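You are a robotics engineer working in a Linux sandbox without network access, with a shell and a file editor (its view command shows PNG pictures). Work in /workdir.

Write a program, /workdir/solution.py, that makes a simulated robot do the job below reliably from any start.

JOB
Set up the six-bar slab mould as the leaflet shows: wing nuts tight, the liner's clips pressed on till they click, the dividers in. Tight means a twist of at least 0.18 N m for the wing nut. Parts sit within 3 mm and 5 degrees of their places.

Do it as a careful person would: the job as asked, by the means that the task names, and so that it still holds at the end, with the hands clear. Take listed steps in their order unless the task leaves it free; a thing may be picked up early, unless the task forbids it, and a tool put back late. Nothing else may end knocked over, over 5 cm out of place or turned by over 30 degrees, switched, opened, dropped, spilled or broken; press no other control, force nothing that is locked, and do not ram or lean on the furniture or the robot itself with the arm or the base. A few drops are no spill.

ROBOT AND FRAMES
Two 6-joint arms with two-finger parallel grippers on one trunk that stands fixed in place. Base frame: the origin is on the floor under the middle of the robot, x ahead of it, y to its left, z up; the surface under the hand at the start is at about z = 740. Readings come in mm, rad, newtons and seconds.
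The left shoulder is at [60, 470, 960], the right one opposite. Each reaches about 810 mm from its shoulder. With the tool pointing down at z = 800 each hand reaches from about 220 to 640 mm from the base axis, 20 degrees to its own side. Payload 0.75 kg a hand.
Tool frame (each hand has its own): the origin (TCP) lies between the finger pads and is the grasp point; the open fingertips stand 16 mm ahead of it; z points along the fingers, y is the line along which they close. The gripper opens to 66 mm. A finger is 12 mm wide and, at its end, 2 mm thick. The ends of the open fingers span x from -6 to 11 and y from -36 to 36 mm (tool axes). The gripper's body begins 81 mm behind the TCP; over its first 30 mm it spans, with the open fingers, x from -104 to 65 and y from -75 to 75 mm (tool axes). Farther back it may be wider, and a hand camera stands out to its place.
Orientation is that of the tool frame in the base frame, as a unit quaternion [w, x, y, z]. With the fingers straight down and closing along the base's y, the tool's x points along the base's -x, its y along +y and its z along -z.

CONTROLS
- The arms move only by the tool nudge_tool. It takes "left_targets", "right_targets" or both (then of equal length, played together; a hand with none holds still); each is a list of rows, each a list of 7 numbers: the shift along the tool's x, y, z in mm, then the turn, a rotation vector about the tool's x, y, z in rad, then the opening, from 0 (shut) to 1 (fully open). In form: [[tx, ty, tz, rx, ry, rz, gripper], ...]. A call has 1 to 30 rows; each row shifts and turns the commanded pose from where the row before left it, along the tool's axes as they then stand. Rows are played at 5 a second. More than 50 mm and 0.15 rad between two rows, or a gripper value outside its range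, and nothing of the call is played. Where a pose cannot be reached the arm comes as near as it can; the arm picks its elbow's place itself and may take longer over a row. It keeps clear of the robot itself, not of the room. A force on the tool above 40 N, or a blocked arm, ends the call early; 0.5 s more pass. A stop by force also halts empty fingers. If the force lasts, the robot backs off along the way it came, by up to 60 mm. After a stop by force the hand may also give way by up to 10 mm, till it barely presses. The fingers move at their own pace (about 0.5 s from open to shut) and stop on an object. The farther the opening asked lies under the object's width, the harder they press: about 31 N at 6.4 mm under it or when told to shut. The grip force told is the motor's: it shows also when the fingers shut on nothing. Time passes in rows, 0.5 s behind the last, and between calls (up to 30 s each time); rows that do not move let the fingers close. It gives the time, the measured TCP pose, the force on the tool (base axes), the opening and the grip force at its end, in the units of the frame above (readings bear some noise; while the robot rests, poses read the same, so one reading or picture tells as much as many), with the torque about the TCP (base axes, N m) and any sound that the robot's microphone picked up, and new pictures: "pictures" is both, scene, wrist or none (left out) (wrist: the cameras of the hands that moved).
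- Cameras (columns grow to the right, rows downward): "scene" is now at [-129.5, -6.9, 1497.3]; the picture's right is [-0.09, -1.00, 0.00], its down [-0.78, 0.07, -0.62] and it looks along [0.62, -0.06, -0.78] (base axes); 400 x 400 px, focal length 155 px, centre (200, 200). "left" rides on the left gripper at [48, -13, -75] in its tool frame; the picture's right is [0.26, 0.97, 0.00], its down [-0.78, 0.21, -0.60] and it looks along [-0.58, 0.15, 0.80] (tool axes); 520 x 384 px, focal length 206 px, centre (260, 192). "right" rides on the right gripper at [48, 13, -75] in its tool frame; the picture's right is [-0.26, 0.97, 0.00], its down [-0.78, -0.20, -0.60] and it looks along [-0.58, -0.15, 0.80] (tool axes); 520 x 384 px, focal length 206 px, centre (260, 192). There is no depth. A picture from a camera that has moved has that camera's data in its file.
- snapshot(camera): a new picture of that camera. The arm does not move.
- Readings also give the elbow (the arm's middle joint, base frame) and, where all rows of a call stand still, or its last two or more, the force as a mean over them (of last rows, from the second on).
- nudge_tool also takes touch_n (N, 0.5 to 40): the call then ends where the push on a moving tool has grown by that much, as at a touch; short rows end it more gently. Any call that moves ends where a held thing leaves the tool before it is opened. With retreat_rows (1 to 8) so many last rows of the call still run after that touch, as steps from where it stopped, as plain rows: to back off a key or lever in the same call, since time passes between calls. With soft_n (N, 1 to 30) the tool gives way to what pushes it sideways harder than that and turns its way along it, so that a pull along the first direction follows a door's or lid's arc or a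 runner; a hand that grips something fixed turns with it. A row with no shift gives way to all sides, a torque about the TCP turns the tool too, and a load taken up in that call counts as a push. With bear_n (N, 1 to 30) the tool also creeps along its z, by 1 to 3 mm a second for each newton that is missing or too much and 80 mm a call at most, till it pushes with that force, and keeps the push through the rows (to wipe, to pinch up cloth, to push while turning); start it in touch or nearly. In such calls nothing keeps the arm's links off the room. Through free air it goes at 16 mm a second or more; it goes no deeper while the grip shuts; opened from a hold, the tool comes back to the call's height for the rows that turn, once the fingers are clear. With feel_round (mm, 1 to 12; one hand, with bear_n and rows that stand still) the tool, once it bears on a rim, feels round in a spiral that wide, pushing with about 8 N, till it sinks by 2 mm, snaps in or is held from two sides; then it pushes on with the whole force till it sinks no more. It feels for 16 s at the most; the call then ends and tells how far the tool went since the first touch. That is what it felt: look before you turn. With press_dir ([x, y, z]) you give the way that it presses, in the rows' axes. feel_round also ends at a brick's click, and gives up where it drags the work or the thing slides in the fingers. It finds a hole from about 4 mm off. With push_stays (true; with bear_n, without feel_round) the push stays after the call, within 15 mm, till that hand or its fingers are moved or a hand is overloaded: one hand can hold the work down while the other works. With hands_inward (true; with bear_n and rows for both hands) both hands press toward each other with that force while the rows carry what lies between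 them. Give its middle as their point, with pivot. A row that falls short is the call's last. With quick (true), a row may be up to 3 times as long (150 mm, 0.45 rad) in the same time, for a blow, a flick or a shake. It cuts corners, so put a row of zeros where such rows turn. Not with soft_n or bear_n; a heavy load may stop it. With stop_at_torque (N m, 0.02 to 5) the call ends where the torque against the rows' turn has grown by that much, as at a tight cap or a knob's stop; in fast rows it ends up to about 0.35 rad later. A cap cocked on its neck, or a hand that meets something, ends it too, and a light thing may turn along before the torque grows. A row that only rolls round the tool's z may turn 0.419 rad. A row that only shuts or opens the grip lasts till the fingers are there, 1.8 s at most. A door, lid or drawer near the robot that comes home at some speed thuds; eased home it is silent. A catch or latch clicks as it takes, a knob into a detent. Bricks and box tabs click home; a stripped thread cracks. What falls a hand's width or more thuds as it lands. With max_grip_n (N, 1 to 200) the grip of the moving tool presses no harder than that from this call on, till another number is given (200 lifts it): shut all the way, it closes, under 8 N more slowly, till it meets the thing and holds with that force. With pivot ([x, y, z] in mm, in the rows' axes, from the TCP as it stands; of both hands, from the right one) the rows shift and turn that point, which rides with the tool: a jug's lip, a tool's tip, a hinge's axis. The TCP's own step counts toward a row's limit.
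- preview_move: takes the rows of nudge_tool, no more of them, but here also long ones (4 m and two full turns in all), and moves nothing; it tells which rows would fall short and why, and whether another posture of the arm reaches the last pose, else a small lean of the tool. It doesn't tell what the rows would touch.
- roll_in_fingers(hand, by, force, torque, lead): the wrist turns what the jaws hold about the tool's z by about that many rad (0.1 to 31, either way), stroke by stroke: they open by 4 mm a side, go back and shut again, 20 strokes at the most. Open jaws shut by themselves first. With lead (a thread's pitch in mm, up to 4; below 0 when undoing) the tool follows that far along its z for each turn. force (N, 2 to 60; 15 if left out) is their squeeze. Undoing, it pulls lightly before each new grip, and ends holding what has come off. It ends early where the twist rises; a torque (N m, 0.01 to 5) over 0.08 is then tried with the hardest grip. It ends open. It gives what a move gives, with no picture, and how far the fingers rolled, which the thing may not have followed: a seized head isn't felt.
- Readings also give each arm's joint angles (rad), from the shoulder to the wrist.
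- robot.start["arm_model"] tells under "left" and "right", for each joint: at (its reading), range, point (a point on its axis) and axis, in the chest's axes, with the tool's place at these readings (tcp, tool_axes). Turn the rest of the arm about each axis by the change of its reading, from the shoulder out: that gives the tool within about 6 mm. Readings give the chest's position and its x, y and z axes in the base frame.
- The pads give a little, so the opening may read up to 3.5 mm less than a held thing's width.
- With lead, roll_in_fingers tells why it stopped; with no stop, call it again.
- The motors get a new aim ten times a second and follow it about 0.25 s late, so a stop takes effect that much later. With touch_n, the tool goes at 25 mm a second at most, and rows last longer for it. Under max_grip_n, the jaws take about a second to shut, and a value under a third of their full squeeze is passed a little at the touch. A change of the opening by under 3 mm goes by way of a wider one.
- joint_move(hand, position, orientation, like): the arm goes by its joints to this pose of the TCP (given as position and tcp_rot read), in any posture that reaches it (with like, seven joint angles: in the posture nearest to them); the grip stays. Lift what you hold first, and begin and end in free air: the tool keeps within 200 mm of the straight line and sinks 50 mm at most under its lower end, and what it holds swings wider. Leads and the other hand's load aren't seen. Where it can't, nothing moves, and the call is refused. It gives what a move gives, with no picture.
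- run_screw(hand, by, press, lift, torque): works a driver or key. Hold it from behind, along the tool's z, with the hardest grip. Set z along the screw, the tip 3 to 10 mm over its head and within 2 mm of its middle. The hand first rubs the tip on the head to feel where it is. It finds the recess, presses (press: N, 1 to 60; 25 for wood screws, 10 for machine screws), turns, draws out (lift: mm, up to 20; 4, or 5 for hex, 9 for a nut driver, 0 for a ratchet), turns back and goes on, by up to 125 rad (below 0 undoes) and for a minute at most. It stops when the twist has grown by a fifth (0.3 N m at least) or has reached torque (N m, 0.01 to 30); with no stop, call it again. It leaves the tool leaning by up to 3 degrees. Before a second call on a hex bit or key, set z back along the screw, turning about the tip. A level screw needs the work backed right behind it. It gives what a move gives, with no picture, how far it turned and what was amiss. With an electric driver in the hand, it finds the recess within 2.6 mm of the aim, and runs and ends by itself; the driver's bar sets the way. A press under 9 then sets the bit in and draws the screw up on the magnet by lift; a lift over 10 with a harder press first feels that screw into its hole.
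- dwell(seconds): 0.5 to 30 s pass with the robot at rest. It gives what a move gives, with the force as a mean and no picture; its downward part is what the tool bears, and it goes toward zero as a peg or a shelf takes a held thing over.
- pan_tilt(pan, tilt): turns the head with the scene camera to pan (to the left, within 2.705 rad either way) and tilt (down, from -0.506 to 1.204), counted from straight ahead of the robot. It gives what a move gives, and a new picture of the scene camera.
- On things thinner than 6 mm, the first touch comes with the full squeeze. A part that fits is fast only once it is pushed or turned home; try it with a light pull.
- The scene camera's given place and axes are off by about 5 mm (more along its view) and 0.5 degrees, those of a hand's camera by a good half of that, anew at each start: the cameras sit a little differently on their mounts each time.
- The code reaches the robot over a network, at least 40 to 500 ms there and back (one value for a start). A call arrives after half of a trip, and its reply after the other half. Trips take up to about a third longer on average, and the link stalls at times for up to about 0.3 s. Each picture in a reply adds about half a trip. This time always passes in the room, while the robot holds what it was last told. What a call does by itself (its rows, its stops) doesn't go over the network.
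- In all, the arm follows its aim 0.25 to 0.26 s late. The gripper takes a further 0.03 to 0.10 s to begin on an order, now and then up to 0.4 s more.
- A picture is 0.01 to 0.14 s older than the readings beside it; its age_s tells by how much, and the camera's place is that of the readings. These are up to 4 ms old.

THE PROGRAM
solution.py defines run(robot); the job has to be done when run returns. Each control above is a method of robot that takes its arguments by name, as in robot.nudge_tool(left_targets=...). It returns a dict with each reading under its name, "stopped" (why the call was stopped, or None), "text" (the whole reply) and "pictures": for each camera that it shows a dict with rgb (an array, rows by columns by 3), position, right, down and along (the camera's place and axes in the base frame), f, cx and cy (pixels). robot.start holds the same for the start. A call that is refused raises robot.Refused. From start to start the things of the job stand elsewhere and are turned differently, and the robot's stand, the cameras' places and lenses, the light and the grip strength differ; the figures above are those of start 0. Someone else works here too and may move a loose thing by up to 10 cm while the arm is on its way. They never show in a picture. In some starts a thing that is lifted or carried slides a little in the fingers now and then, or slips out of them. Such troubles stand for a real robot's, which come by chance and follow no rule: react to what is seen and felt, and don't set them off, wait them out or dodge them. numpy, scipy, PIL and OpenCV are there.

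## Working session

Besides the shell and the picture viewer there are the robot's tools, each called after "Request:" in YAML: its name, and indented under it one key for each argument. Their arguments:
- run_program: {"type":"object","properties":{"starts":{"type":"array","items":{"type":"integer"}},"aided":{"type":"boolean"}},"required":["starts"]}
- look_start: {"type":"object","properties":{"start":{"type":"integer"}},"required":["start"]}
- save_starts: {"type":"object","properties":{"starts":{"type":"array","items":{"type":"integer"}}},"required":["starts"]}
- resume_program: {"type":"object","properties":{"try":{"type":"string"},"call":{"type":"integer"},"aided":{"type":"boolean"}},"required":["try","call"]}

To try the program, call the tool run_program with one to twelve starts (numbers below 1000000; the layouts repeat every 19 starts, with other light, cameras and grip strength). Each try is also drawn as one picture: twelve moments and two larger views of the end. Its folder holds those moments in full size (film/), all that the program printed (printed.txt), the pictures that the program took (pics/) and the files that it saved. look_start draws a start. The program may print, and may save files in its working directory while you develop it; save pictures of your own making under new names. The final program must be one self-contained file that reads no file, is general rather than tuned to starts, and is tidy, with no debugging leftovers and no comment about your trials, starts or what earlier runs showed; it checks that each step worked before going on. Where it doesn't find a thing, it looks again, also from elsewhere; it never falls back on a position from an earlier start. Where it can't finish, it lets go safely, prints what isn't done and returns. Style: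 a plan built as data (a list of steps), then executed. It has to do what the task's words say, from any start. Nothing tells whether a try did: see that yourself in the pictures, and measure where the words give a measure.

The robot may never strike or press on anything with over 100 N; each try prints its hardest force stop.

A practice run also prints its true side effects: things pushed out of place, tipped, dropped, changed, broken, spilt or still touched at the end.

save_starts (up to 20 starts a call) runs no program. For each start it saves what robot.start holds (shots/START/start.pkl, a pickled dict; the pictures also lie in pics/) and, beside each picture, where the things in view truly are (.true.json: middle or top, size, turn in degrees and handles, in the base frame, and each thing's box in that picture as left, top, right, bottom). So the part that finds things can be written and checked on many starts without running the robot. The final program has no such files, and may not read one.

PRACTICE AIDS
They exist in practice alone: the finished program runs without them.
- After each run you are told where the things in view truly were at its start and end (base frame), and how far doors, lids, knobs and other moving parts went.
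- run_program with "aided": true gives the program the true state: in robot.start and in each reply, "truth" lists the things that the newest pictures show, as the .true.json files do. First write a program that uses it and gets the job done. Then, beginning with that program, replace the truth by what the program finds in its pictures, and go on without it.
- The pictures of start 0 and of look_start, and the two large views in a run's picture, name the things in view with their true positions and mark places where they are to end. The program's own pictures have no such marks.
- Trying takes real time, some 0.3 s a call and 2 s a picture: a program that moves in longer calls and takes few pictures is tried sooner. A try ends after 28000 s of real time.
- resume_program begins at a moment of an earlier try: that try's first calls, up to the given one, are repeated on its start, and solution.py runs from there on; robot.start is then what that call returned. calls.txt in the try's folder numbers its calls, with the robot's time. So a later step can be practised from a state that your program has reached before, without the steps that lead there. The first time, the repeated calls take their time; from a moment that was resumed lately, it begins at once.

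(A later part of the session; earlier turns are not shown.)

```bash
cd /workdir && cat src/a_geometry.py src/b_shapes.py
```

```text
"""Set up the six-bar slab mould with two soft arms and their hand cameras.

All poses are 4x4 matrices in the frame of the green board: origin in the middle of its top, x away from the
robot, y to the left, z up, in mm. One Kalman filter holds the poses of the parts and the errors of both arms,
and every hand picture corrects it by the edges of the parts' models. PLAN, at the end, lists the work.
"""
import re
from collections import Counter
from contextlib import suppress
from dataclasses import dataclass, replace
from functools import lru_cache
from itertools import chain, islice, product

import cv2
import numpy as np
from scipy import ndimage
from scipy.spatial import ConvexHull, cKDTree
from scipy.spatial.transform import Rotation


class Trouble(Exception):
    """A step did not work out."""


# ---------------------------------------------------------------- poses

X, Y, Z = np.eye(3)
DEGREE = np.pi / 180


def frame(rotation=None, origin=(0, 0, 0)):
    pose = np.eye(4)
    if rotation is not None:
        pose[:3, :3] = rotation
    pose[:3, 3] = origin
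    return pose


def shift(x=0.0, y=0.0, z=0.0):
    return frame(None, (x, y, z))


def turn(axis, angle):
    """Rotation about axis 0, 1 or 2; an array of angles gives an array of poses."""
    angle = np.asarray(angle, float)
    pose = np.broadcast_to(np.eye(4), angle.shape + (4, 4)).copy()
    i, j = (axis + 1) % 3, (axis + 2) % 3
    pose[..., i, i] = pose[..., j, j] = np.cos(angle)
    pose[..., j, i] = np.sin(angle)
    pose[..., i, j] = -np.sin(angle)
    return pose


def inverse(pose):
    return np.linalg.inv(pose)


def apply(pose, points):
    return np.asarray(points, float) @ np.swapaxes(pose[..., :3, :3], -1, -2) + (
        pose[:3, 3] if pose.ndim == 2 else pose[..., None, :3, 3])


def from_vector(step):
    return frame(Rotation.from_rotvec(step[3:]).as_matrix(), step[:3])


def to_vector(pose):
    return np.r_[pose[:3, 3], Rotation.from_matrix(pose[:3, :3]).as_rotvec()]


def adjoint(pose):
    """Carries a small motion (shift, turn) from the axes of a pose to the outer ones."""
    rotation, result = pose[:3, :3], np.zeros((6, 6))
    result[:3, :3] = result[3:, 3:] = rotation
    result[:3, 3:] = np.cross(pose[:3, 3], rotation.T).T
    return result


def norm(vectors):
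    return np.linalg.norm(vectors, axis=-1)


def unit(vectors):
    return vectors / (norm(vectors)[..., None] + 1e-12)


def heading(pose):
    return np.arctan2(pose[1, 0], pose[0, 0])


def spread(shift_mm, turn_degrees):
    """Covariance of a pose from standard deviations, each one number or three."""
    return np.diag(np.r_[np.ones(3) * shift_mm, np.ones(3) * turn_degrees * DEGREE] ** 2)


def settled(pose, floor):
    """The upright pose nearest to this one, standing at the floor's height."""
    return shift(pose[0, 3], pose[1, 3], floor) @ turn(2, heading(pose))


# ---------------------------------------------------------------- models of the things

# Tones of each material (see `tones`) on a face that looks up and on an upright one, and how much its hue varies.
COLOURS = {
    'room': ((4.3, 0.1, -0.2), (4.3, 0.1, -0.2), 0.6), 'table': ((4.9, 0, 0), (4.0, 0, -0.1), 0.12),
    'green': ((4.95, -0.23, -0.23), (3.9, 0.1, -0.5), 0.15), 'base': ((5.5, 0.08, -0.4), (3.9, 0.7, -1.2), 0.3),
    'wood': ((5.15, 0.5, -0.7), (4.35, 0.7, -1.2), 0.33), 'batten': ((5.3, 0.4, -0.65), (4.0, 0.45, -0.85), 0.3),
    'white': ((5.5, 0.05, -0.07), (5.05, 0.07, -0.16), 0.15), 'blue': ((5.2, -0.85, 0.6), (4.2, -0.5, 0.5), 0.35),
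    'steel': ((5.1, 0.05, -0.1), (4.5, 0.1, -0.2), 0.5), 'hole': ((3.7, 0.7, -1.0), (3.7, 0.7, -1.0), 0.8),
    'black': ((4.4, 0.05, -0.05), (3.7, 0.0, -0.2), 0.38), 'gloss': ((4.2, 0.05, -0.1), (3.7, 0.2, -0.4), 0.7),
    'wire': ((5.0, 0.1, -0.25), (5.0, 0.1, -0.25), 0.7)}
MATERIALS = list(COLOURS)
MAX_FACES = 14


class Solid:
    """A convex piece of one material."""

    def __init__(self, points, material):
        self.points, self.material = np.array(points, float), MATERIALS.index(material)
        self.hull = ConvexHull(self.points)
        _, first = np.unique(np.round(self.hull.equations, 4), axis=0, return_index=True)
        planes = self.hull.equations[first]
        self.planes = np.resize(planes, (MAX_FACES, 4))
        on_plane = (np.abs(self.points @ planes[:, :3].T + planes[:, 3]) < 1e-3).astype(int)
        self.edges = self.points[np.argwhere(np.triu(on_plane @ on_plane.T >= 2, 1))]
        self.corners = np.array(list(product(*zip(self.points.min(0), self.points.max(0)))))

    def skin(self, step):
        """Points all over the surface, about `step` apart."""
        found = []
        for a, b, c in self.points[self.hull.simplices]:
            count = int(2 * max(norm(b - a), norm(c - a), norm(c - b)) / step) + 1
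            i, j = np.triu_indices(count + 1)
            found.append(a + np.outer(i, b - a) / count + np.outer(count - j, c - a) / count)
        found = np.vstack(found)
        _, first = np.unique(np.floor(found / step), axis=0, return_index=True)
        return np.vstack([self.points, found[first]])


def block(xs, ys, zs, material):
    return Solid(list(product(xs, ys, zs)), material)


def taper(low, high, material):
    """The solid between two rectangles, each given as (xs, ys, z)."""
    return Solid([(x, y, z) for xs, ys, z in (low, high) for x in xs for y in ys], material)


def rod(x, y, radius, zs, material):
    angles = np.arange(12) * np.pi / 6
    return Solid([(x + radius * np.cos(a), y + radius * np.sin(a), z) for a in angles for z in zs], material)


class Shape:
    """Solids that move as one, with points along their edges."""

    def __init__(self, solids, step=1.0):
        self.solids = solids
        self.planes = np.array([solid.planes for solid in solids])
        self.corners = np.array([solid.corners for solid in solids])
        self.materials = np.array([solid.material for solid in solids])
        self.points = np.vstack([solid.points for solid in solids])
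        self.low, self.high = self.points.min(0), self.points.max(0)
        self.centre, self.radius = (self.low + self.high) / 2, norm(self.high - self.low) / 2
        dots, steps = [], []
        for start, end in np.vstack([solid.edges for solid in solids]):
            count = int(round(norm(end - start) / step))
            dots += [start + np.outer(np.arange(count) + 0.5, end - start) / max(count, 1)]
            steps += [np.tile((end - start) / max(count, 1), (count, 1))]
        self.dots, self.steps = np.vstack(dots), np.vstack(steps)

    @lru_cache(maxsize=None)
    def skin(self, step):
        return np.vstack([solid.skin(step) for solid in self.solids])


def depth_outside(shape, points):
    """Roughly how far each point lies outside a shape; negative inside."""
    return (points @ np.swapaxes(shape.planes[..., :3], 1, 2) + shape.planes[:, None, :, 3]).max(2).min(0)


BOTH = (1, -1)
TABLE = -9.4
BASE_X, BASE_TOP, WALL_TOP, STUD_TOP = 40.0, 14.0, 76.0, 84.0
STUD_X, STUD_Y, GROOVE_Y, LINER_FLOOR = 74.0, 128.0, 101.5, 4.0


def board_shape():
    """The table, the board, the battens round the base and the rack of the dividers."""
    solids = [block((-150, 150), (-425, 425), (TABLE, -0.6), 'green'),
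              block((-204, 612), (-600, 600), (TABLE - 30, TABLE), 'table')]
    for s in BOTH:
        solids += [block((BASE_X + s * 96, BASE_X + s * 106), (-87, 87), (0, 7), 'batten'),
                   block((BASE_X - 57.5, BASE_X + 57.5), (s * 146, s * 156), (0, 7), 'batten')]
        solids += [block(xs, (-308 + s * 40, -292 + s * 40), (0, 20), 'batten')
                   for xs in ((-140, -127), (-123, -82), (-78, -37), (-33, -20))]
    return Shape(solids, 2.0)


def base_shape(x0=0.0):
    studs = [rod(x0 + x * STUD_X, y * STUD_Y, 2.8, (BASE_TOP, STUD_TOP), 'steel') for x, y in product(BOTH, BOTH)]
    return Shape([block((x0 - 95, x0 + 95), (-145, 145), (2, BASE_TOP), 'base')] + studs)


def long_wall_shape():
    """Its grooves are on the +y side."""
    solids = [block((-145, 145), (-9, 3), (0, 62), 'wood'),
              block((7 - GROOVE_Y, GROOVE_Y - 7), (3, 9), (0, 62), 'wood')]
    for s in BOTH:
        solids += [block((s * (GROOVE_Y + 7), s * 145), (3, 9), (0, 62), 'wood'),
                   rod(s * STUD_Y, 0, 3.6, (-0.05, 62.05), 'hole')]
    return Shape(solids)


def liner_shape():
    solids = [block((-94, 94), (-64, 64), (0, LINER_FLOOR), 'white')]
    for s in BOTH:
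        solids += [block((-94, 94), (s * 60, s * 64), (0, 62), 'white'),
                   block((s * 90, s * 94), (-64, 64), (0, 62), 'white')]
        solids += [block((s * 85, s * 90), (k * 2.1, k * 4.1), (LINER_FLOOR, 44), 'white') for k in BOTH]
    return Shape(solids)


def divider_shape(half_length, slots, back):
    """A plate whose slots, at the given places along it, leave only the heights `back`."""
    ends = [-half_length] + [x + s * 2.6 for x in slots for s in (-1, 1)] + [half_length]
    solids = [block(ends[i:i + 2], (-1.5, 1.5), (0, 56), 'blue') for i in range(0, len(ends), 2)]
    return Shape(solids + [block((-half_length, half_length), (-1.5, 1.5), back, 'blue')])


def clip_shape(close):
    """From close by its sides mirror what is near, and its wire handles show."""
    coat = 'gloss' if close else 'black'
    bends = np.array([(-9, 4.7), (-4.1, 17.5), (-6.6, 26), (-5.3, 26.9), (5.3, 26.9), (6.6, 26), (4.1, 17.5), (9, 4.7)])
    solids = [block((-15.3, 15.3), (-13.7, 13.7), (17.5, 28.5), coat)]
    for s in BOTH:
        hip, knee, toe = (((-16, 16), (s * (outer - 1.4), s * outer), z) for outer, z in ((13.7, 17.5), (14.1, 5.5), (15.5, 0)))
        solids += [taper(knee, hip, coat), taper(toe, knee, coat)]
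        for ends in (bends[[i, i + 1]] for i in (0, 1, 3, 5, 6) if close):
            across = unit(ends[1] - ends[0])[::-1] * (0.65, -0.65)
            solids.append(Solid([(x, s * (14.5 + 0.6 * abs(k)), z) for k in (-1, 0, 1) for x, z in ends + k * across], 'wire'))
    return Shape(solids)


def nut_shape():
    outline = ((6, 2), (12, 4.2), (17.5, 12.5), (14.6, 17.5), (11.6, 18), (9.1, 17.8), (6, 9))
    wings = [Solid([(s * x, y, z) for x, z in outline for y in (-1.3, 1.3)], 'steel') for s in BOTH]
    return Shape([rod(0, 0, 6.3, (0, 9), 'steel'), rod(0, 0, 3.1, (8, 9.05), 'hole')] + wings)


@lru_cache(maxsize=None)
def hand_shape(opening, side):
    """Fingers, gripper body, camera and wrist in the tool's axes; the camera is turned to one side."""
    solids = []
    for s in BOTH:
        tip, knuckle, root, foot = (
            (xs, (s * (opening / 2 + inner), s * (opening / 2 + outer)), z) for xs, inner, outer, z in (
                ((-5, 6), 0, 2.5, 16), ((-17, 19.5), 3, 23, -38), ((-24, 28), 5, 26, -58), ((-24, 24), 0, 26, -81)))
        solids += [taper(tip, knuckle, 'black'), taper(knuckle, root, 'black'), taper(root, foot, 'black')]
    camera = apply(turn(2, -0.26 * side), list(product((28, 63), (-20, 20), (-111, -72))))
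    solids += [block((-30, 30), (-75, 75), (-111, -81), 'black'), Solid(camera, 'black'),
               block((-104, -30), (-24, 24), (-122, -81), 'black'), block((-36, 36), (-36, 36), (-235, -111), 'black')]
    return Shape(solids, 50.0)


HALF_TURN = turn(2, np.pi)


@dataclass(frozen=True, eq=False)
class Kind:
    name: str
    shape: Shape
    mass: float = 0.0
    twins: tuple = (np.eye(4), HALF_TURN)  # the poses in which it looks the same
    lying: tuple = ()  # the turns (axis, degrees) at which it can lie other than upright
    close_up: Shape = None  # with details that show only from close by

    @property
    def small(self):
        return self.shape.radius < 40

    @property
    def material(self):
        return MATERIALS[self.shape.materials[0]]

    def resting(self, rotation):
        """The pose in which it is turned so and rests on the origin."""
        points = apply(rotation, self.shape.points)
        return shift(*-(points.min(0) + points.max(0))[:2] / 2, -points[:, 2].min()) @ rotation

    def rests(self):
        """The poses in which it stands or lies on the origin."""
        return [self.resting(turn(axis, angle * DEGREE)) for axis, angle in ((0, 0),) + self.lying]


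def upended(height):
    return shift(z=height) @ turn(1, np.pi)


BOARD = Kind('board', board_shape())
BASE = Kind('base', base_shape())
EMPTY_NEST = Kind('board with the base', Shape(BOARD.shape.solids + base_shape(BASE_X).solids))
LONG_WALL = Kind('long wall', long_wall_shape(), 0.19, (np.eye(4), upended(62)), ((0, 90), (0, -90)))
END_WALL = Kind('end wall', Shape([block((-70.5, 70.5), (-6, 6), (0, 62), 'wood')]), 0.06,
                (np.eye(4), HALF_TURN, upended(62), upended(62) @ HALF_TURN), ((0, 90),))
NUT = Kind('wing nut', nut_shape(), 0.01, lying=((0, 104), (1, 35)))
LINER = Kind('liner', liner_shape(), 0.2)
CLIP = Kind('clip', clip_shape(False), 0.01, lying=((0, 90), (1, 90), (0, 180)), close_up=clip_shape(True))
LONG_DIVIDER = Kind('long divider', divider_shape(89, (-30, 30), (0, 27)), 0.03, lying=((0, 90),))
SHORT_DIVIDER = Kind('short divider', divider_shape(59, (0,), (29, 56)), 0.02, lying=((0, 90),))
PLATES = (LONG_WALL, END_WALL, LONG_DIVIDER, SHORT_DIVIDER)
```

```bash
cd /workdir && cat src/e_world.py src/f_moves.py
```

```text
# ---------------------------------------------------------------- what is known about the scene

ARM_STATES, MAX_PARTS = 24, 18
WOBBLE = spread(0.4, 0.14)  # the part of an arm's error that changes with its posture
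EDGE_ON = spread((4, 0, 4), (0, 4, 0))  # what a hand's camera cannot tell about a plate between its fingers


def in_part_axes(covariance, place):
    carry = adjoint(inverse(place))
    return carry @ covariance @ carry.T


class Part:
    """A thing on the table or in a hand; `place` is its pose on the board or in the holder's tool,
    `goal` its pose on the base, `slack` the covariance of a jump that it may make at any time,
    and `refusals` how often it has not gone home where it sits."""

    def __init__(self, kind, place, slot):
        self.kind, self.place, self.slot = kind, place, slot
        self.holder, self.goal, self.slack = None, None, None
        self.inspected, self.seated, self.refusals, self.misses, self.sightings = False, False, 0, 0, 0

    @property
    def pose(self):
        return self.holder.tool() @ self.place if self.holder else self.place

    @property
    def middle(self):
        return apply(self.pose, self.kind.shape.centre)


class World:
    """The Kalman filter. For each arm it has six states each for the joints' offsets, the shoulder's pose,
    the camera's mount and the wobble; for each part it has six."""

    def __init__(self, reply, board):
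        self.arms = [Arm('left', 1, reply, board), Arm('right', -1, reply, board)]
        self.board, self.parts = Part(BOARD, np.eye(4), None), []
        self.surveyed, self.missing = False, []
        self.covariance = np.eye(2 * ARM_STATES + 6 * MAX_PARTS)
        self.common = np.zeros((len(self.covariance), 6))  # how a motion of the board shows in the states
        for i, arm in enumerate(self.arms):
            arm.slot = i * ARM_STATES
            for k, block_ in enumerate((np.diag((np.array([1, 1, 1, 1.3, 1.3, 4]) * DEGREE) ** 2), spread(2.5, 0.3),
                                        spread((2, 2, 4), 0.35), WOBBLE)):
                self.forget(arm.slot + 6 * k, block_)
            self.common[arm.slot + 6:arm.slot + 12] = adjoint(inverse(arm.base))
        self.covariance += self.common @ spread((14, 10, 2), (0.1, 0.1, 0.9)) @ self.common.T

    def forget(self, slot, covariance):
        states = slice(slot, slot + 6)
        self.covariance[states] = self.covariance[:, states] = 0
        self.covariance[states, states] = covariance

    def add(self, kind, pose, covariance):
        taken = {part.slot for part in self.parts}
        slot = next(slot for slot in range(2 * ARM_STATES, len(self.covariance), 6) if slot not in taken)
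        self.parts.append(Part(kind, pose, slot))
        self.forget(slot, covariance)
        return self.parts[-1]

    def put(self, part, pose, covariance, holder=None):
        """Sets a part's pose anew, on the table or in a hand."""
        if part.holder:
            part.holder.held = None
        part.holder, part.place = holder, inverse(holder.tool()) @ pose if holder else pose
        part.misses, part.slack = 0, None
        if holder:
            holder.held, holder.hold = part, holder.opening
        self.forget(part.slot, covariance)

    def lose(self, part):
        """Forgets a part; it has to be looked for near where it was last."""
        self.put(part, part.pose, np.eye(6))
        self.parts.remove(part)
        self.missing.append(part)
        part.seated = False

    def loosen(self, part, covariance):
        self.covariance[part.slot:part.slot + 6, part.slot:part.slot + 6] += covariance

    def jolt(self):
        """Allows for the loose board, and the mould between its battens, having been pushed a little."""
        mould = np.zeros(self.common.shape)
        for part in self.parts:
            mould[part.slot:part.slot + 6] = part.seated * adjoint(inverse(part.pose))
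        for motion, size in ((self.common, 1.0), (mould, 0.5)):
            self.covariance += motion @ spread((size, size, 0), (0, 0, size / 10)) @ motion.T

    def other(self, arm):
        return self.arms[arm is self.arms[0]]

    def things(self, without=()):
        return [(part.kind.shape, part.pose) for part in [self.board] + self.parts if part not in without]

    def read(self, reply):
        for arm in self.arms:
            before = arm.joints
            arm.read(reply)
            kept = np.exp(-norm((arm.joints - before) * LEVER) / 150)
            states = slice(arm.slot + 18, arm.slot + 24)
            arm.wobble = arm.wobble * kept
            self.covariance[states] *= kept
            self.covariance[:, states] *= kept
            self.covariance[states, states] += (1 - kept ** 2) * WOBBLE

    def tool_motion(self, arm):
        """How the states move the tool, in the board's axes."""
        result = np.zeros((6, len(self.covariance)))
        origins, axes = arm.axes([arm.base @ link for link in arm.links(arm.joints + arm.offsets)])
        result[:, arm.slot:arm.slot + 6] = np.c_[np.cross(origins, axes), axes].T
        result[:, arm.slot + 6:arm.slot + 12] = adjoint(arm.base)
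        result[:, arm.slot + 18:arm.slot + 24] = adjoint(arm.tool())
        return result

    def part_motion(self, part):
        result = self.tool_motion(part.holder) if part.holder else np.zeros((6, len(self.covariance)))
        if part.slot:
            result[:, part.slot:part.slot + 6] = adjoint(part.pose)
        return result

    def seen_motion(self, part, arm):
        """How the states move a part against an arm's camera, in the part's axes."""
        camera = self.tool_motion(arm)
        camera[:, arm.slot + 12:arm.slot + 18] = adjoint(arm.camera())
        return adjoint(inverse(part.pose)) @ (self.part_motion(part) - camera)

    def doubt(self, part):
        """How far, in mm, the rim of a part may lie from where it is believed to be."""
        if not part.slot:
            return 0.0
        variances = np.diag(self.covariance)[part.slot:part.slot + 6]
        return np.sqrt(variances[:3].sum() + variances[3:].sum() * part.kind.shape.radius ** 2 / 2)

    def correct(self, link, information, pull):
        """Kalman update by a measurement of `link @ states`, given in information form."""
        cross = self.covariance @ link.T
        gain = cross @ inverse(np.eye(len(link)) + information @ link @ cross)
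        change = gain @ pull
        self.covariance -= gain @ information @ cross.T
        self.covariance = (self.covariance + self.covariance.T) / 2
        for arm in self.arms:
            offsets, base, mount, wobble = change[arm.slot:arm.slot + ARM_STATES].reshape(4, 6)
            arm.offsets, arm.wobble = arm.offsets + offsets, arm.wobble + wobble
            arm.base, arm.mount = arm.base @ from_vector(base), arm.mount @ from_vector(mount)
        for part in self.parts:
            part.place = part.place @ from_vector(change[part.slot:part.slot + 6])

    def view(self, arm, picture):
        view = View(picture, arm.camera())
        other = self.other(arm)
        view.hide([apply(arm.tool(), solid.points) for solid in arm.shape().solids[:6]]
                  + [apply(other.tool(), solid.points) for solid in other.shape().solids]
                  + [other.cloud(other.joints)[-len(FOREARM_SKIN)::3]])
        if len(arm.tints) < 5:
            arm.tints.append(view.green_tint(self.things()))
        view.tones -= np.median(arm.tints, 0)
        return view

    def measure(self, arm, view, part, others, tries=1):
        """Fits one part to a view and learns from it."""
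        close = norm(part.middle - view.camera[:3, 3]) < 125
        shape, pose = close and part.kind.close_up or part.kind.shape, part.pose
        link = self.seen_motion(part, arm)
        floor = spread(0.15, 0.15 / shape.radius / DEGREE)
        prior = link @ self.covariance @ link.T + floor
        fit = best_fit([view], shape, pose, prior, others, tries)
        edge_on = part.holder is arm and part.kind in PLATES
        bias = in_part_axes(EDGE_ON, part.place) * edge_on
        for growth, enough, needed in ((1, 0.5, 0.66), (9, 0.45, 0.76)) if edge_on else ((1, 0.8, 0.62), (9, 0.55, 0.74)):
            if part.slack is not None and fit and fit.count >= 12 and fit.share < enough:
                wide = best_fit([view], shape, pose, prior + growth * part.slack, others, 6)
                if wide is None or wide.share < max(needed, fit.share + 0.1):
                    continue
                jump = to_vector(inverse(pose) @ wide.pose)
                if part.holder and part.kind.small and not part.holder.fills_jaws(part.place @ from_vector(jump)):
                    continue
                if wide.share * wide.count - fit.share * fit.count > 10 + 3 * jump @ inverse(prior + part.slack) @ jump:
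                    note('jump', arm.name, part.kind.name, fit.share * 100, fit.count, wide.share * 100, wide.count, to_vector(inverse(pose) @ wide.pose))
                    self.loosen(part, growth * part.slack)
                    fit, prior, bias = wide, prior + growth * part.slack, bias / 9
        if fit is None or fit.count < 12:
            return None
        if fit.share < 0.5:
            part.misses += fit.count > 25
            return fit
        part.misses, part.sightings, arm.sightings = 0, part.sightings + 1, arm.sightings + 1
        damping = inverse(np.eye(6) + fit.information @ (floor + bias))
        pull = (fit.information + inverse(prior)) @ to_vector(inverse(pose) @ fit.pose)
        self.correct(link, damping @ fit.information, damping @ pull)
        view.camera = arm.camera()
        return fit

    def absorb(self, arm, picture):
        """Learns from a hand's picture, from the best known part to the least known one."""
        view = self.view(arm, picture)
        if not arm.sightings:
            self.measure(arm, view, Part(EMPTY_NEST, np.eye(4), None), [], tries=6)
        for part in sorted([self.board] + self.parts, key=self.doubt):
            self.measure(arm, view, part, self.things([part]))
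        return view


def leaflet_height(x, y):
    """The room that the leaflet takes up, which leans behind the board."""
    return np.clip((x - 180) * 2.2 - 3 * np.maximum(np.abs(y - 10) - 235, 0), TABLE, 270)


def heights(things, xs, ys):
    """The height of the highest of these things over each point of a square grid."""
    result = np.full((len(xs), len(ys)), TABLE, np.float32)
    solids = [apply(pose, solid.points) for shape, pose in things for solid in shape.solids]
    for points in sorted(solids, key=lambda points: points[:, 2].max()):
        cells = np.rint((points[:, 1::-1] - (ys[0], xs[0])) / (xs[1] - xs[0]) * 8).astype(np.int32)
        cv2.fillConvexPoly(result, cv2.convexHull(cells), float(points[:, 2].max()), shift=3)
    return result


class Terrain:
    """Height map of all that stands on the table, the leaflet and the robot's deck, grown by three margins."""
    CELL, CORNER, CELLS = 2.0, np.array([-500.0, -760.0]), (560, 760)
    MARGINS = ((1, 0.0), (2, 3.0), (5, 10.0))  # cells sideways, mm upward

    def __init__(self, world, without=()):
        x, y = (self.CORNER[i] + self.CELL * np.arange(self.CELLS[i]) for i in (0, 1))
        tops = heights(world.things([arm.held for arm in world.arms] + list(without)), x, y)
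        deck = np.where(x[:, None] < world.arms[0].base[0, 3] + 130, 95, TABLE if world.surveyed else 100)
        tops = np.maximum(tops, np.maximum(leaflet_height(x[:, None], y), deck).astype(np.float32))
        self.maps = np.array([cv2.dilate(tops, cv2.getStructuringElement(cv2.MORPH_ELLIPSE, (2 * cells + 1,) * 2)) + up
                              for cells, up in self.MARGINS])

    def clearance(self, points, margin):
        """Height of the lowest point over the terrain; `margin` may differ from point to point."""
        cells = np.clip(np.rint((points[..., :2] - self.CORNER) / self.CELL), 0, np.array(self.CELLS) - 1).astype(int)
        return (points[..., 2] - self.maps[margin, cells[..., 0], cells[..., 1]]).min(-1)

    def hand_clearance(self, arm, tools, opening, margin):
        """The same for a hand at work: its fingers may come closer than its body, and their tips closer still."""
        points = arm.shape(opening).skin(5)
        return self.clearance(apply(tools, points), np.minimum((points[:, 2] < -15) * 1 + (points[:, 2] < -55), margin))


# ---------------------------------------------------------------- moving the arms and looking

SIGHT = turn(1, -0.3)  # the direction in the tool's axes in which a hand's camera sees past the fingers
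REST = np.array([0.1, -0.35, 1.75, 0, 1.35, 0])


def grid(*values):
    return [axis.ravel() for axis in np.meshgrid(*values, indexing='ij')]


def effort(change):
    """The size of a change of joint angles, as mm of travel."""
    return np.maximum(norm(change * LEVER), 250 * norm(change[..., 3:]))


def along(stops, top_speed, least_speed):
    """Joint angles along a polyline, in steps that grow to top_speed and shrink again toward its end."""
    marks = np.r_[0, np.cumsum(effort(np.diff(stops, axis=0)) + 1e-6)]
    places = [0.0]
    while places[-1] < marks[-1]:
        places.append(places[-1] + np.clip(min(30 + places[-1], 0.55 * (marks[-1] - places[-1])), least_speed, top_speed))
    places = np.array(places[1:]) * marks[-1] / places[-1]
    return np.column_stack([np.interp(places, marks, joint) for joint in np.transpose(stops)])


class Mover:
    """Moves the arms clear of things and of each other, and keeps the world up to date."""

    def __init__(self, robot):
        self.robot, self.world, self.reply = robot, None, robot.start
        self.pictures = [robot.start['pictures']['scene']]  # those taken before the board is known
        self.clicks = 0  # how many clips were heard to snap on, and not to pop off again
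        self.clicked = False  # whether the present clip is among them

    def take_in(self, mover, reply):
        """Reads the reply to an arm's move, and notices what has left a hand."""
        self.reply = reply
        self.world.read(reply)
        for sound in re.findall('snap|pop', reply['text'].partition('heard:')[2].partition('\n')[0]):
            self.clicked = sound == 'snap'
            self.clicks += 1 if self.clicked else -1
        if reply['stopped']:
            mover.aim = None
        for arm in self.world.arms:
            part = arm.held
            if part and arm.opening < 0.6:
                self.world.lose(part)
                raise Trouble('the %s slipped out of the fingers' % part.kind.name)
            if part and arm.grasp and arm.opening < 0.85 * arm.hold - 2:
                arm.grasp = None
                raise Trouble('the %s turned in the fingers' % part.kind.name)

    def sync(self, arm, joints):
        """Goes to joint angles by an absolute move, after which the commanded pose is known."""
        aim = arm.command(joints, arm.joints)
        pose = arm.shoulder @ arm.links(aim)[6]
        reply = self.robot.joint_move(hand=arm.name, position=pose[:3, 3].tolist(), like=np.insert(aim, 2, 0).tolist(),
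                                      orientation=np.roll(Rotation.from_matrix(pose[:3, :3]).as_quat(), 1).tolist())
        arm.aim, arm.drift = aim, np.zeros(6)
        self.take_in(arm, reply)
        if reply['stopped']:
            raise Trouble('the %s arm was stopped: %s' % (arm.name, reply['stopped']))

    def rows(self, arm, aim, grip):
        """Rows of nudge_tool that take the commanded pose to new joint angles."""
        count = 1
        while True:
            poses = arm.links(np.linspace(arm.aim, aim, count + 1))[6]
            steps = np.array([to_vector(step) for step in inverse(poses[:-1]) @ poses[1:]])
            if norm(steps[:, :3]).max() < 145 and norm(steps[:, 3:]).max() < 0.44:
                arm.aim = aim
                return [step.tolist() + [grip / FULL_OPENING] for step in steps]
            count += 1

    def play(self, arm, path, grip=None, push=0.0, look=False, rest=0, **options):
        """Runs through joint angles, a row for each; `grip` is the opening and `push` a downward force,
        each one number for all rows or one for each. With `look` it ends in free air and returns the view."""
        if arm.aim is None:
            with suppress(self.robot.Refused):
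                arm.aim = arm.joints  # near enough, if that move is refused
                self.sync(arm, arm.joints)
        rows, before = [], arm.joints
        for joints, opening, force in zip(path, np.broadcast_to(arm.grip if grip is None else grip, len(path)),
                                          np.broadcast_to(push, len(path))):
            arm.grip = float(np.clip(opening, 0, FULL_OPENING))
            rows += self.rows(arm, arm.aim if joints is None else arm.command(joints, before, force), arm.grip)
            before = before if joints is None else joints
        rows += [[0.0] * 6 + [arm.grip / FULL_OPENING]] * max(rest, int(look))
        if (norm(np.array(rows)[:, :6].reshape(-1, 2, 3)) > (49, 0.148)).any():
            options['quick'] = True
        for first in range(0, len(rows), 30):
            pictures = dict(pictures='wrist') if look and first + 30 >= len(rows) else {}
            reply = self.robot.nudge_tool(**{arm.name + '_targets': rows[first:first + 30]}, **pictures, **options)
            self.take_in(arm, reply)
            if reply['stopped']:
                raise Trouble('the %s arm was stopped: %s' % (arm.name, reply['stopped']))
            if 'out of reach' in reply['text']:
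                arm.aim = None
                raise Trouble('the %s arm cannot reach a pose' % arm.name)
        if look:
            arm.trim(before)
            if not self.world.surveyed:
                self.pictures.append(reply['pictures'][arm.name])
            return self.world.absorb(arm, reply['pictures'][arm.name])
        return None

    def look(self, arm):
        return self.world.absorb(arm, self.robot.snapshot(camera=arm.name)['pictures'][arm.name])

    def straight(self, arm, poses, step=20.0, joints=None):
        """Joint angles along straight lines through tool poses, from where the arm is or from `joints`."""
        joints = arm.joints if joints is None else joints
        start, path = arm.tool(joints), []
        for pose in poses:
            change = to_vector(inverse(start) @ pose)
            count = int(max(norm(change[:3]) / step, norm(change[3:]) / 0.12)) + 1
            for k in range(1, count + 1):
                before, joints = joints, arm.solve(start @ from_vector(change * k / count), joints)[0]
                if np.abs(joints - before).max() > 1:
                    raise Trouble('the %s wrist cannot follow a straight line' % arm.name)
                path.append(np.clip(joints, JOINT_RANGE[:, 0] - 0.05, JOINT_RANGE[:, 1] + 0.05))
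            start = pose
        return path

    def apart(self, cloud, tree, margin):
        """Whether each cloud of points stays a margin away from the points of a tree."""
        return np.isinf(tree.query(cloud, distance_upper_bound=margin)[0]).all(-1)

    def route(self, arm, goal, avoid_other=True, detours=0):
        """The stops of a free path to joint angles: direct, with the arm raised from the shoulder on the way,
        or by one of so many random detours."""
        terrain, other = Terrain(self.world), self.world.other(arm)
        tree, up = cKDTree(other.cloud(other.joints)), -np.eye(6)[1]
        lifts = sorted(product((0, 0.1, 0.22, 0.4, 0.6), repeat=2), key=sum)
        ways = [[arm.joints + first * up] * (first > 0) + [goal + last * up] * (last > 0) for first, last in lifts]
        ways += [list(np.clip([arm.joints + aside, goal + 0.3 * up], *JOINT_RANGE.T))
                 for aside in RANDOM.uniform(-0.4, 0.4, (detours, 6)) * (1, 1, 1, 0, 0, 0)]
        for (margin, gap), way in product(((2, 40), (1, 18)), ways):
            stops = [arm.joints] + way + [goal]
            clouds = arm.cloud(along(stops, 14, 14), 8)
            ends = np.minimum(np.arange(len(clouds)), np.arange(len(clouds))[::-1]) < 2
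            if (terrain.clearance(clouds, np.where(ends, 0, margin)[:, None]) > 0).all() and (
                    not avoid_other or self.apart(clouds[~ends, ::3], tree, gap).all()
                    and self.apart(clouds[ends, ::3], tree, 10).all()):
                return stops
        return None

    def unhand(self, arm):
        """Opens fingers that are shut on something that they are not meant to carry."""
        if not arm.held and arm.opening > arm.grip + 1.5:
            self.play(arm, [None], grip=arm.opening + 12, rest=1)

    def rise(self, arm):
        """Lifts a hand, with what it holds, till it is clear of the things below."""
        self.unhand(arm)
        for _ in range(5):
            if Terrain(self.world).clearance(arm.cloud(arm.joints, 8), 2) < 10:
                self.play(arm, self.straight(arm, [shift(z=25) @ arm.tool()], 8))

    def edge_away(self, arm):
        """Shifts a hand that is close to the other arm, or to what that holds, away from it."""
        other = self.world.other(arm)
        tree, ways = cKDTree(other.cloud(other.joints)), unit(RANDOM.standard_normal((60, 3)))
        if not self.apart(arm.cloud(arm.joints), tree, 25):
            tools = np.array([[shift(*length * way) for length in (10, 25, 45, 65)] for way in ways]) @ arm.tool()
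            paths, costs = arm.solve(tools, arm.joints)
            clouds = arm.cloud(paths)
            free = np.isfinite(costs) & (np.abs(paths - arm.joints).max(-1) < 0.5) & (Terrain(self.world).clearance(clouds, 1) > 0)
            room = np.sqrt(tree.query(clouds)[0].min(-1)).sum(-1) * free.all(-1)
            if room.max() > 0:
                self.play(arm, paths[room.argmax()])

    def follow(self, arm, stops, grip=None, look=False):
        """Goes along a route. Rows cannot steer through a straight wrist, so that stretch goes by the joints."""
        self.unhand(arm)
        path = along(stops, 50 if arm.held else 80, 18)
        straight = np.flatnonzero(np.abs(path[:, 4]) < 0.25)
        if len(straight) or abs(arm.joints[4]) < 0.25:
            first, last = (straight[0], straight[-1]) if len(straight) else (0, -1)
            if first > 1:
                self.play(arm, path[:first])
            last = min(last + 1, len(path) - 1)
            for index in range(last, first - 1, -4)[::-1]:
                self.sync(arm, path[index])
            path = path[min(last + 1, len(path) - 1):]
        view = self.play(arm, path, grip, look=look)
        if np.abs(arm.joints - stops[-1]).max() > 0.1:
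            arm.aim = None
            raise Trouble('the %s arm did not get where it was sent' % arm.name)
        return view

    def park(self, arm):
        if effort(arm.joints - REST) < 30:
            return
        stops = self.route(arm, REST)
        if stops is None:
            self.rise(arm)
            self.edge_away(arm)
            stops = self.route(arm, REST, detours=40)
        if stops is None:
            raise Trouble('the %s arm finds no way back' % arm.name)
        self.follow(arm, stops)

    def travel(self, arm, goal, **options):
        """Goes to joint angles by a free route; the other arm makes way if it must."""
        stops = self.route(arm, goal)
        if stops is None:
            if not self.route(arm, goal, avoid_other=False):
                self.rise(arm)
            if not self.route(arm, goal) and self.route(arm, goal, avoid_other=False):
                self.park(self.world.other(arm))
            stops = self.route(arm, goal, detours=40)
        if stops is None:
            raise Trouble('the %s arm finds no free way' % arm.name)
        return self.follow(arm, stops, **options)

    def viewpoints(self, arm, target, distances):
        """Postures in which the camera faces a point, with their cost and the direction from the point to it."""
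        azimuth, slant, roll, distance = grid(np.arange(0, 360, 30) * DEGREE, np.array([8, 25, 40, 55, 68]) * DEGREE,
                                              np.arange(0, 360, 30) * DEGREE, distances)
        rays = frame(None, target) @ turn(2, azimuth) @ turn(1, np.pi + slant) @ turn(2, roll)
        rays[:, :3, 3] -= rays[:, :3, 2] * distance[:, None]
        joints, cost = arm.solve(rays @ inverse(frame(SIGHT[:3, :3], arm.mount[:3, 3])))
        cost = cost + norm((joints - arm.joints) * LEVER) / 300 + 1.5 * (joints[:, 4] < 0.25)
        within = np.isfinite(cost)
        return joints[within], cost[within], -rays[within, :3, 2]

    def survey(self, arm, spots, distances=(230, 280)):
        """Pictures of spots on the table from above, each in a new posture of the wrist."""
        views, postures = [], []
        for spot in spots:
            joints, cost, directions = self.viewpoints(arm, (*spot, 0), distances)
            cost += 10 * (1 - directions[:, 2])
            for posture in postures:
                cost += 1.5 * np.exp(-norm(joints[:, 3:] - posture[3:]) ** 2)
            postures.append(self.first_free(arm, joints, cost))
            views.append(self.travel(arm, postures[-1], grip=FULL_OPENING, look=True))
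        return views

    def first_free(self, arm, joints, cost):
        terrain = Terrain(self.world)
        for index in np.argsort(cost)[:300]:
            if terrain.clearance(arm.cloud(joints[index], 8, FULL_OPENING), 2) > 8:
                return joints[index]
        raise Trouble('the %s hand finds no place to look from' % arm.name)
```

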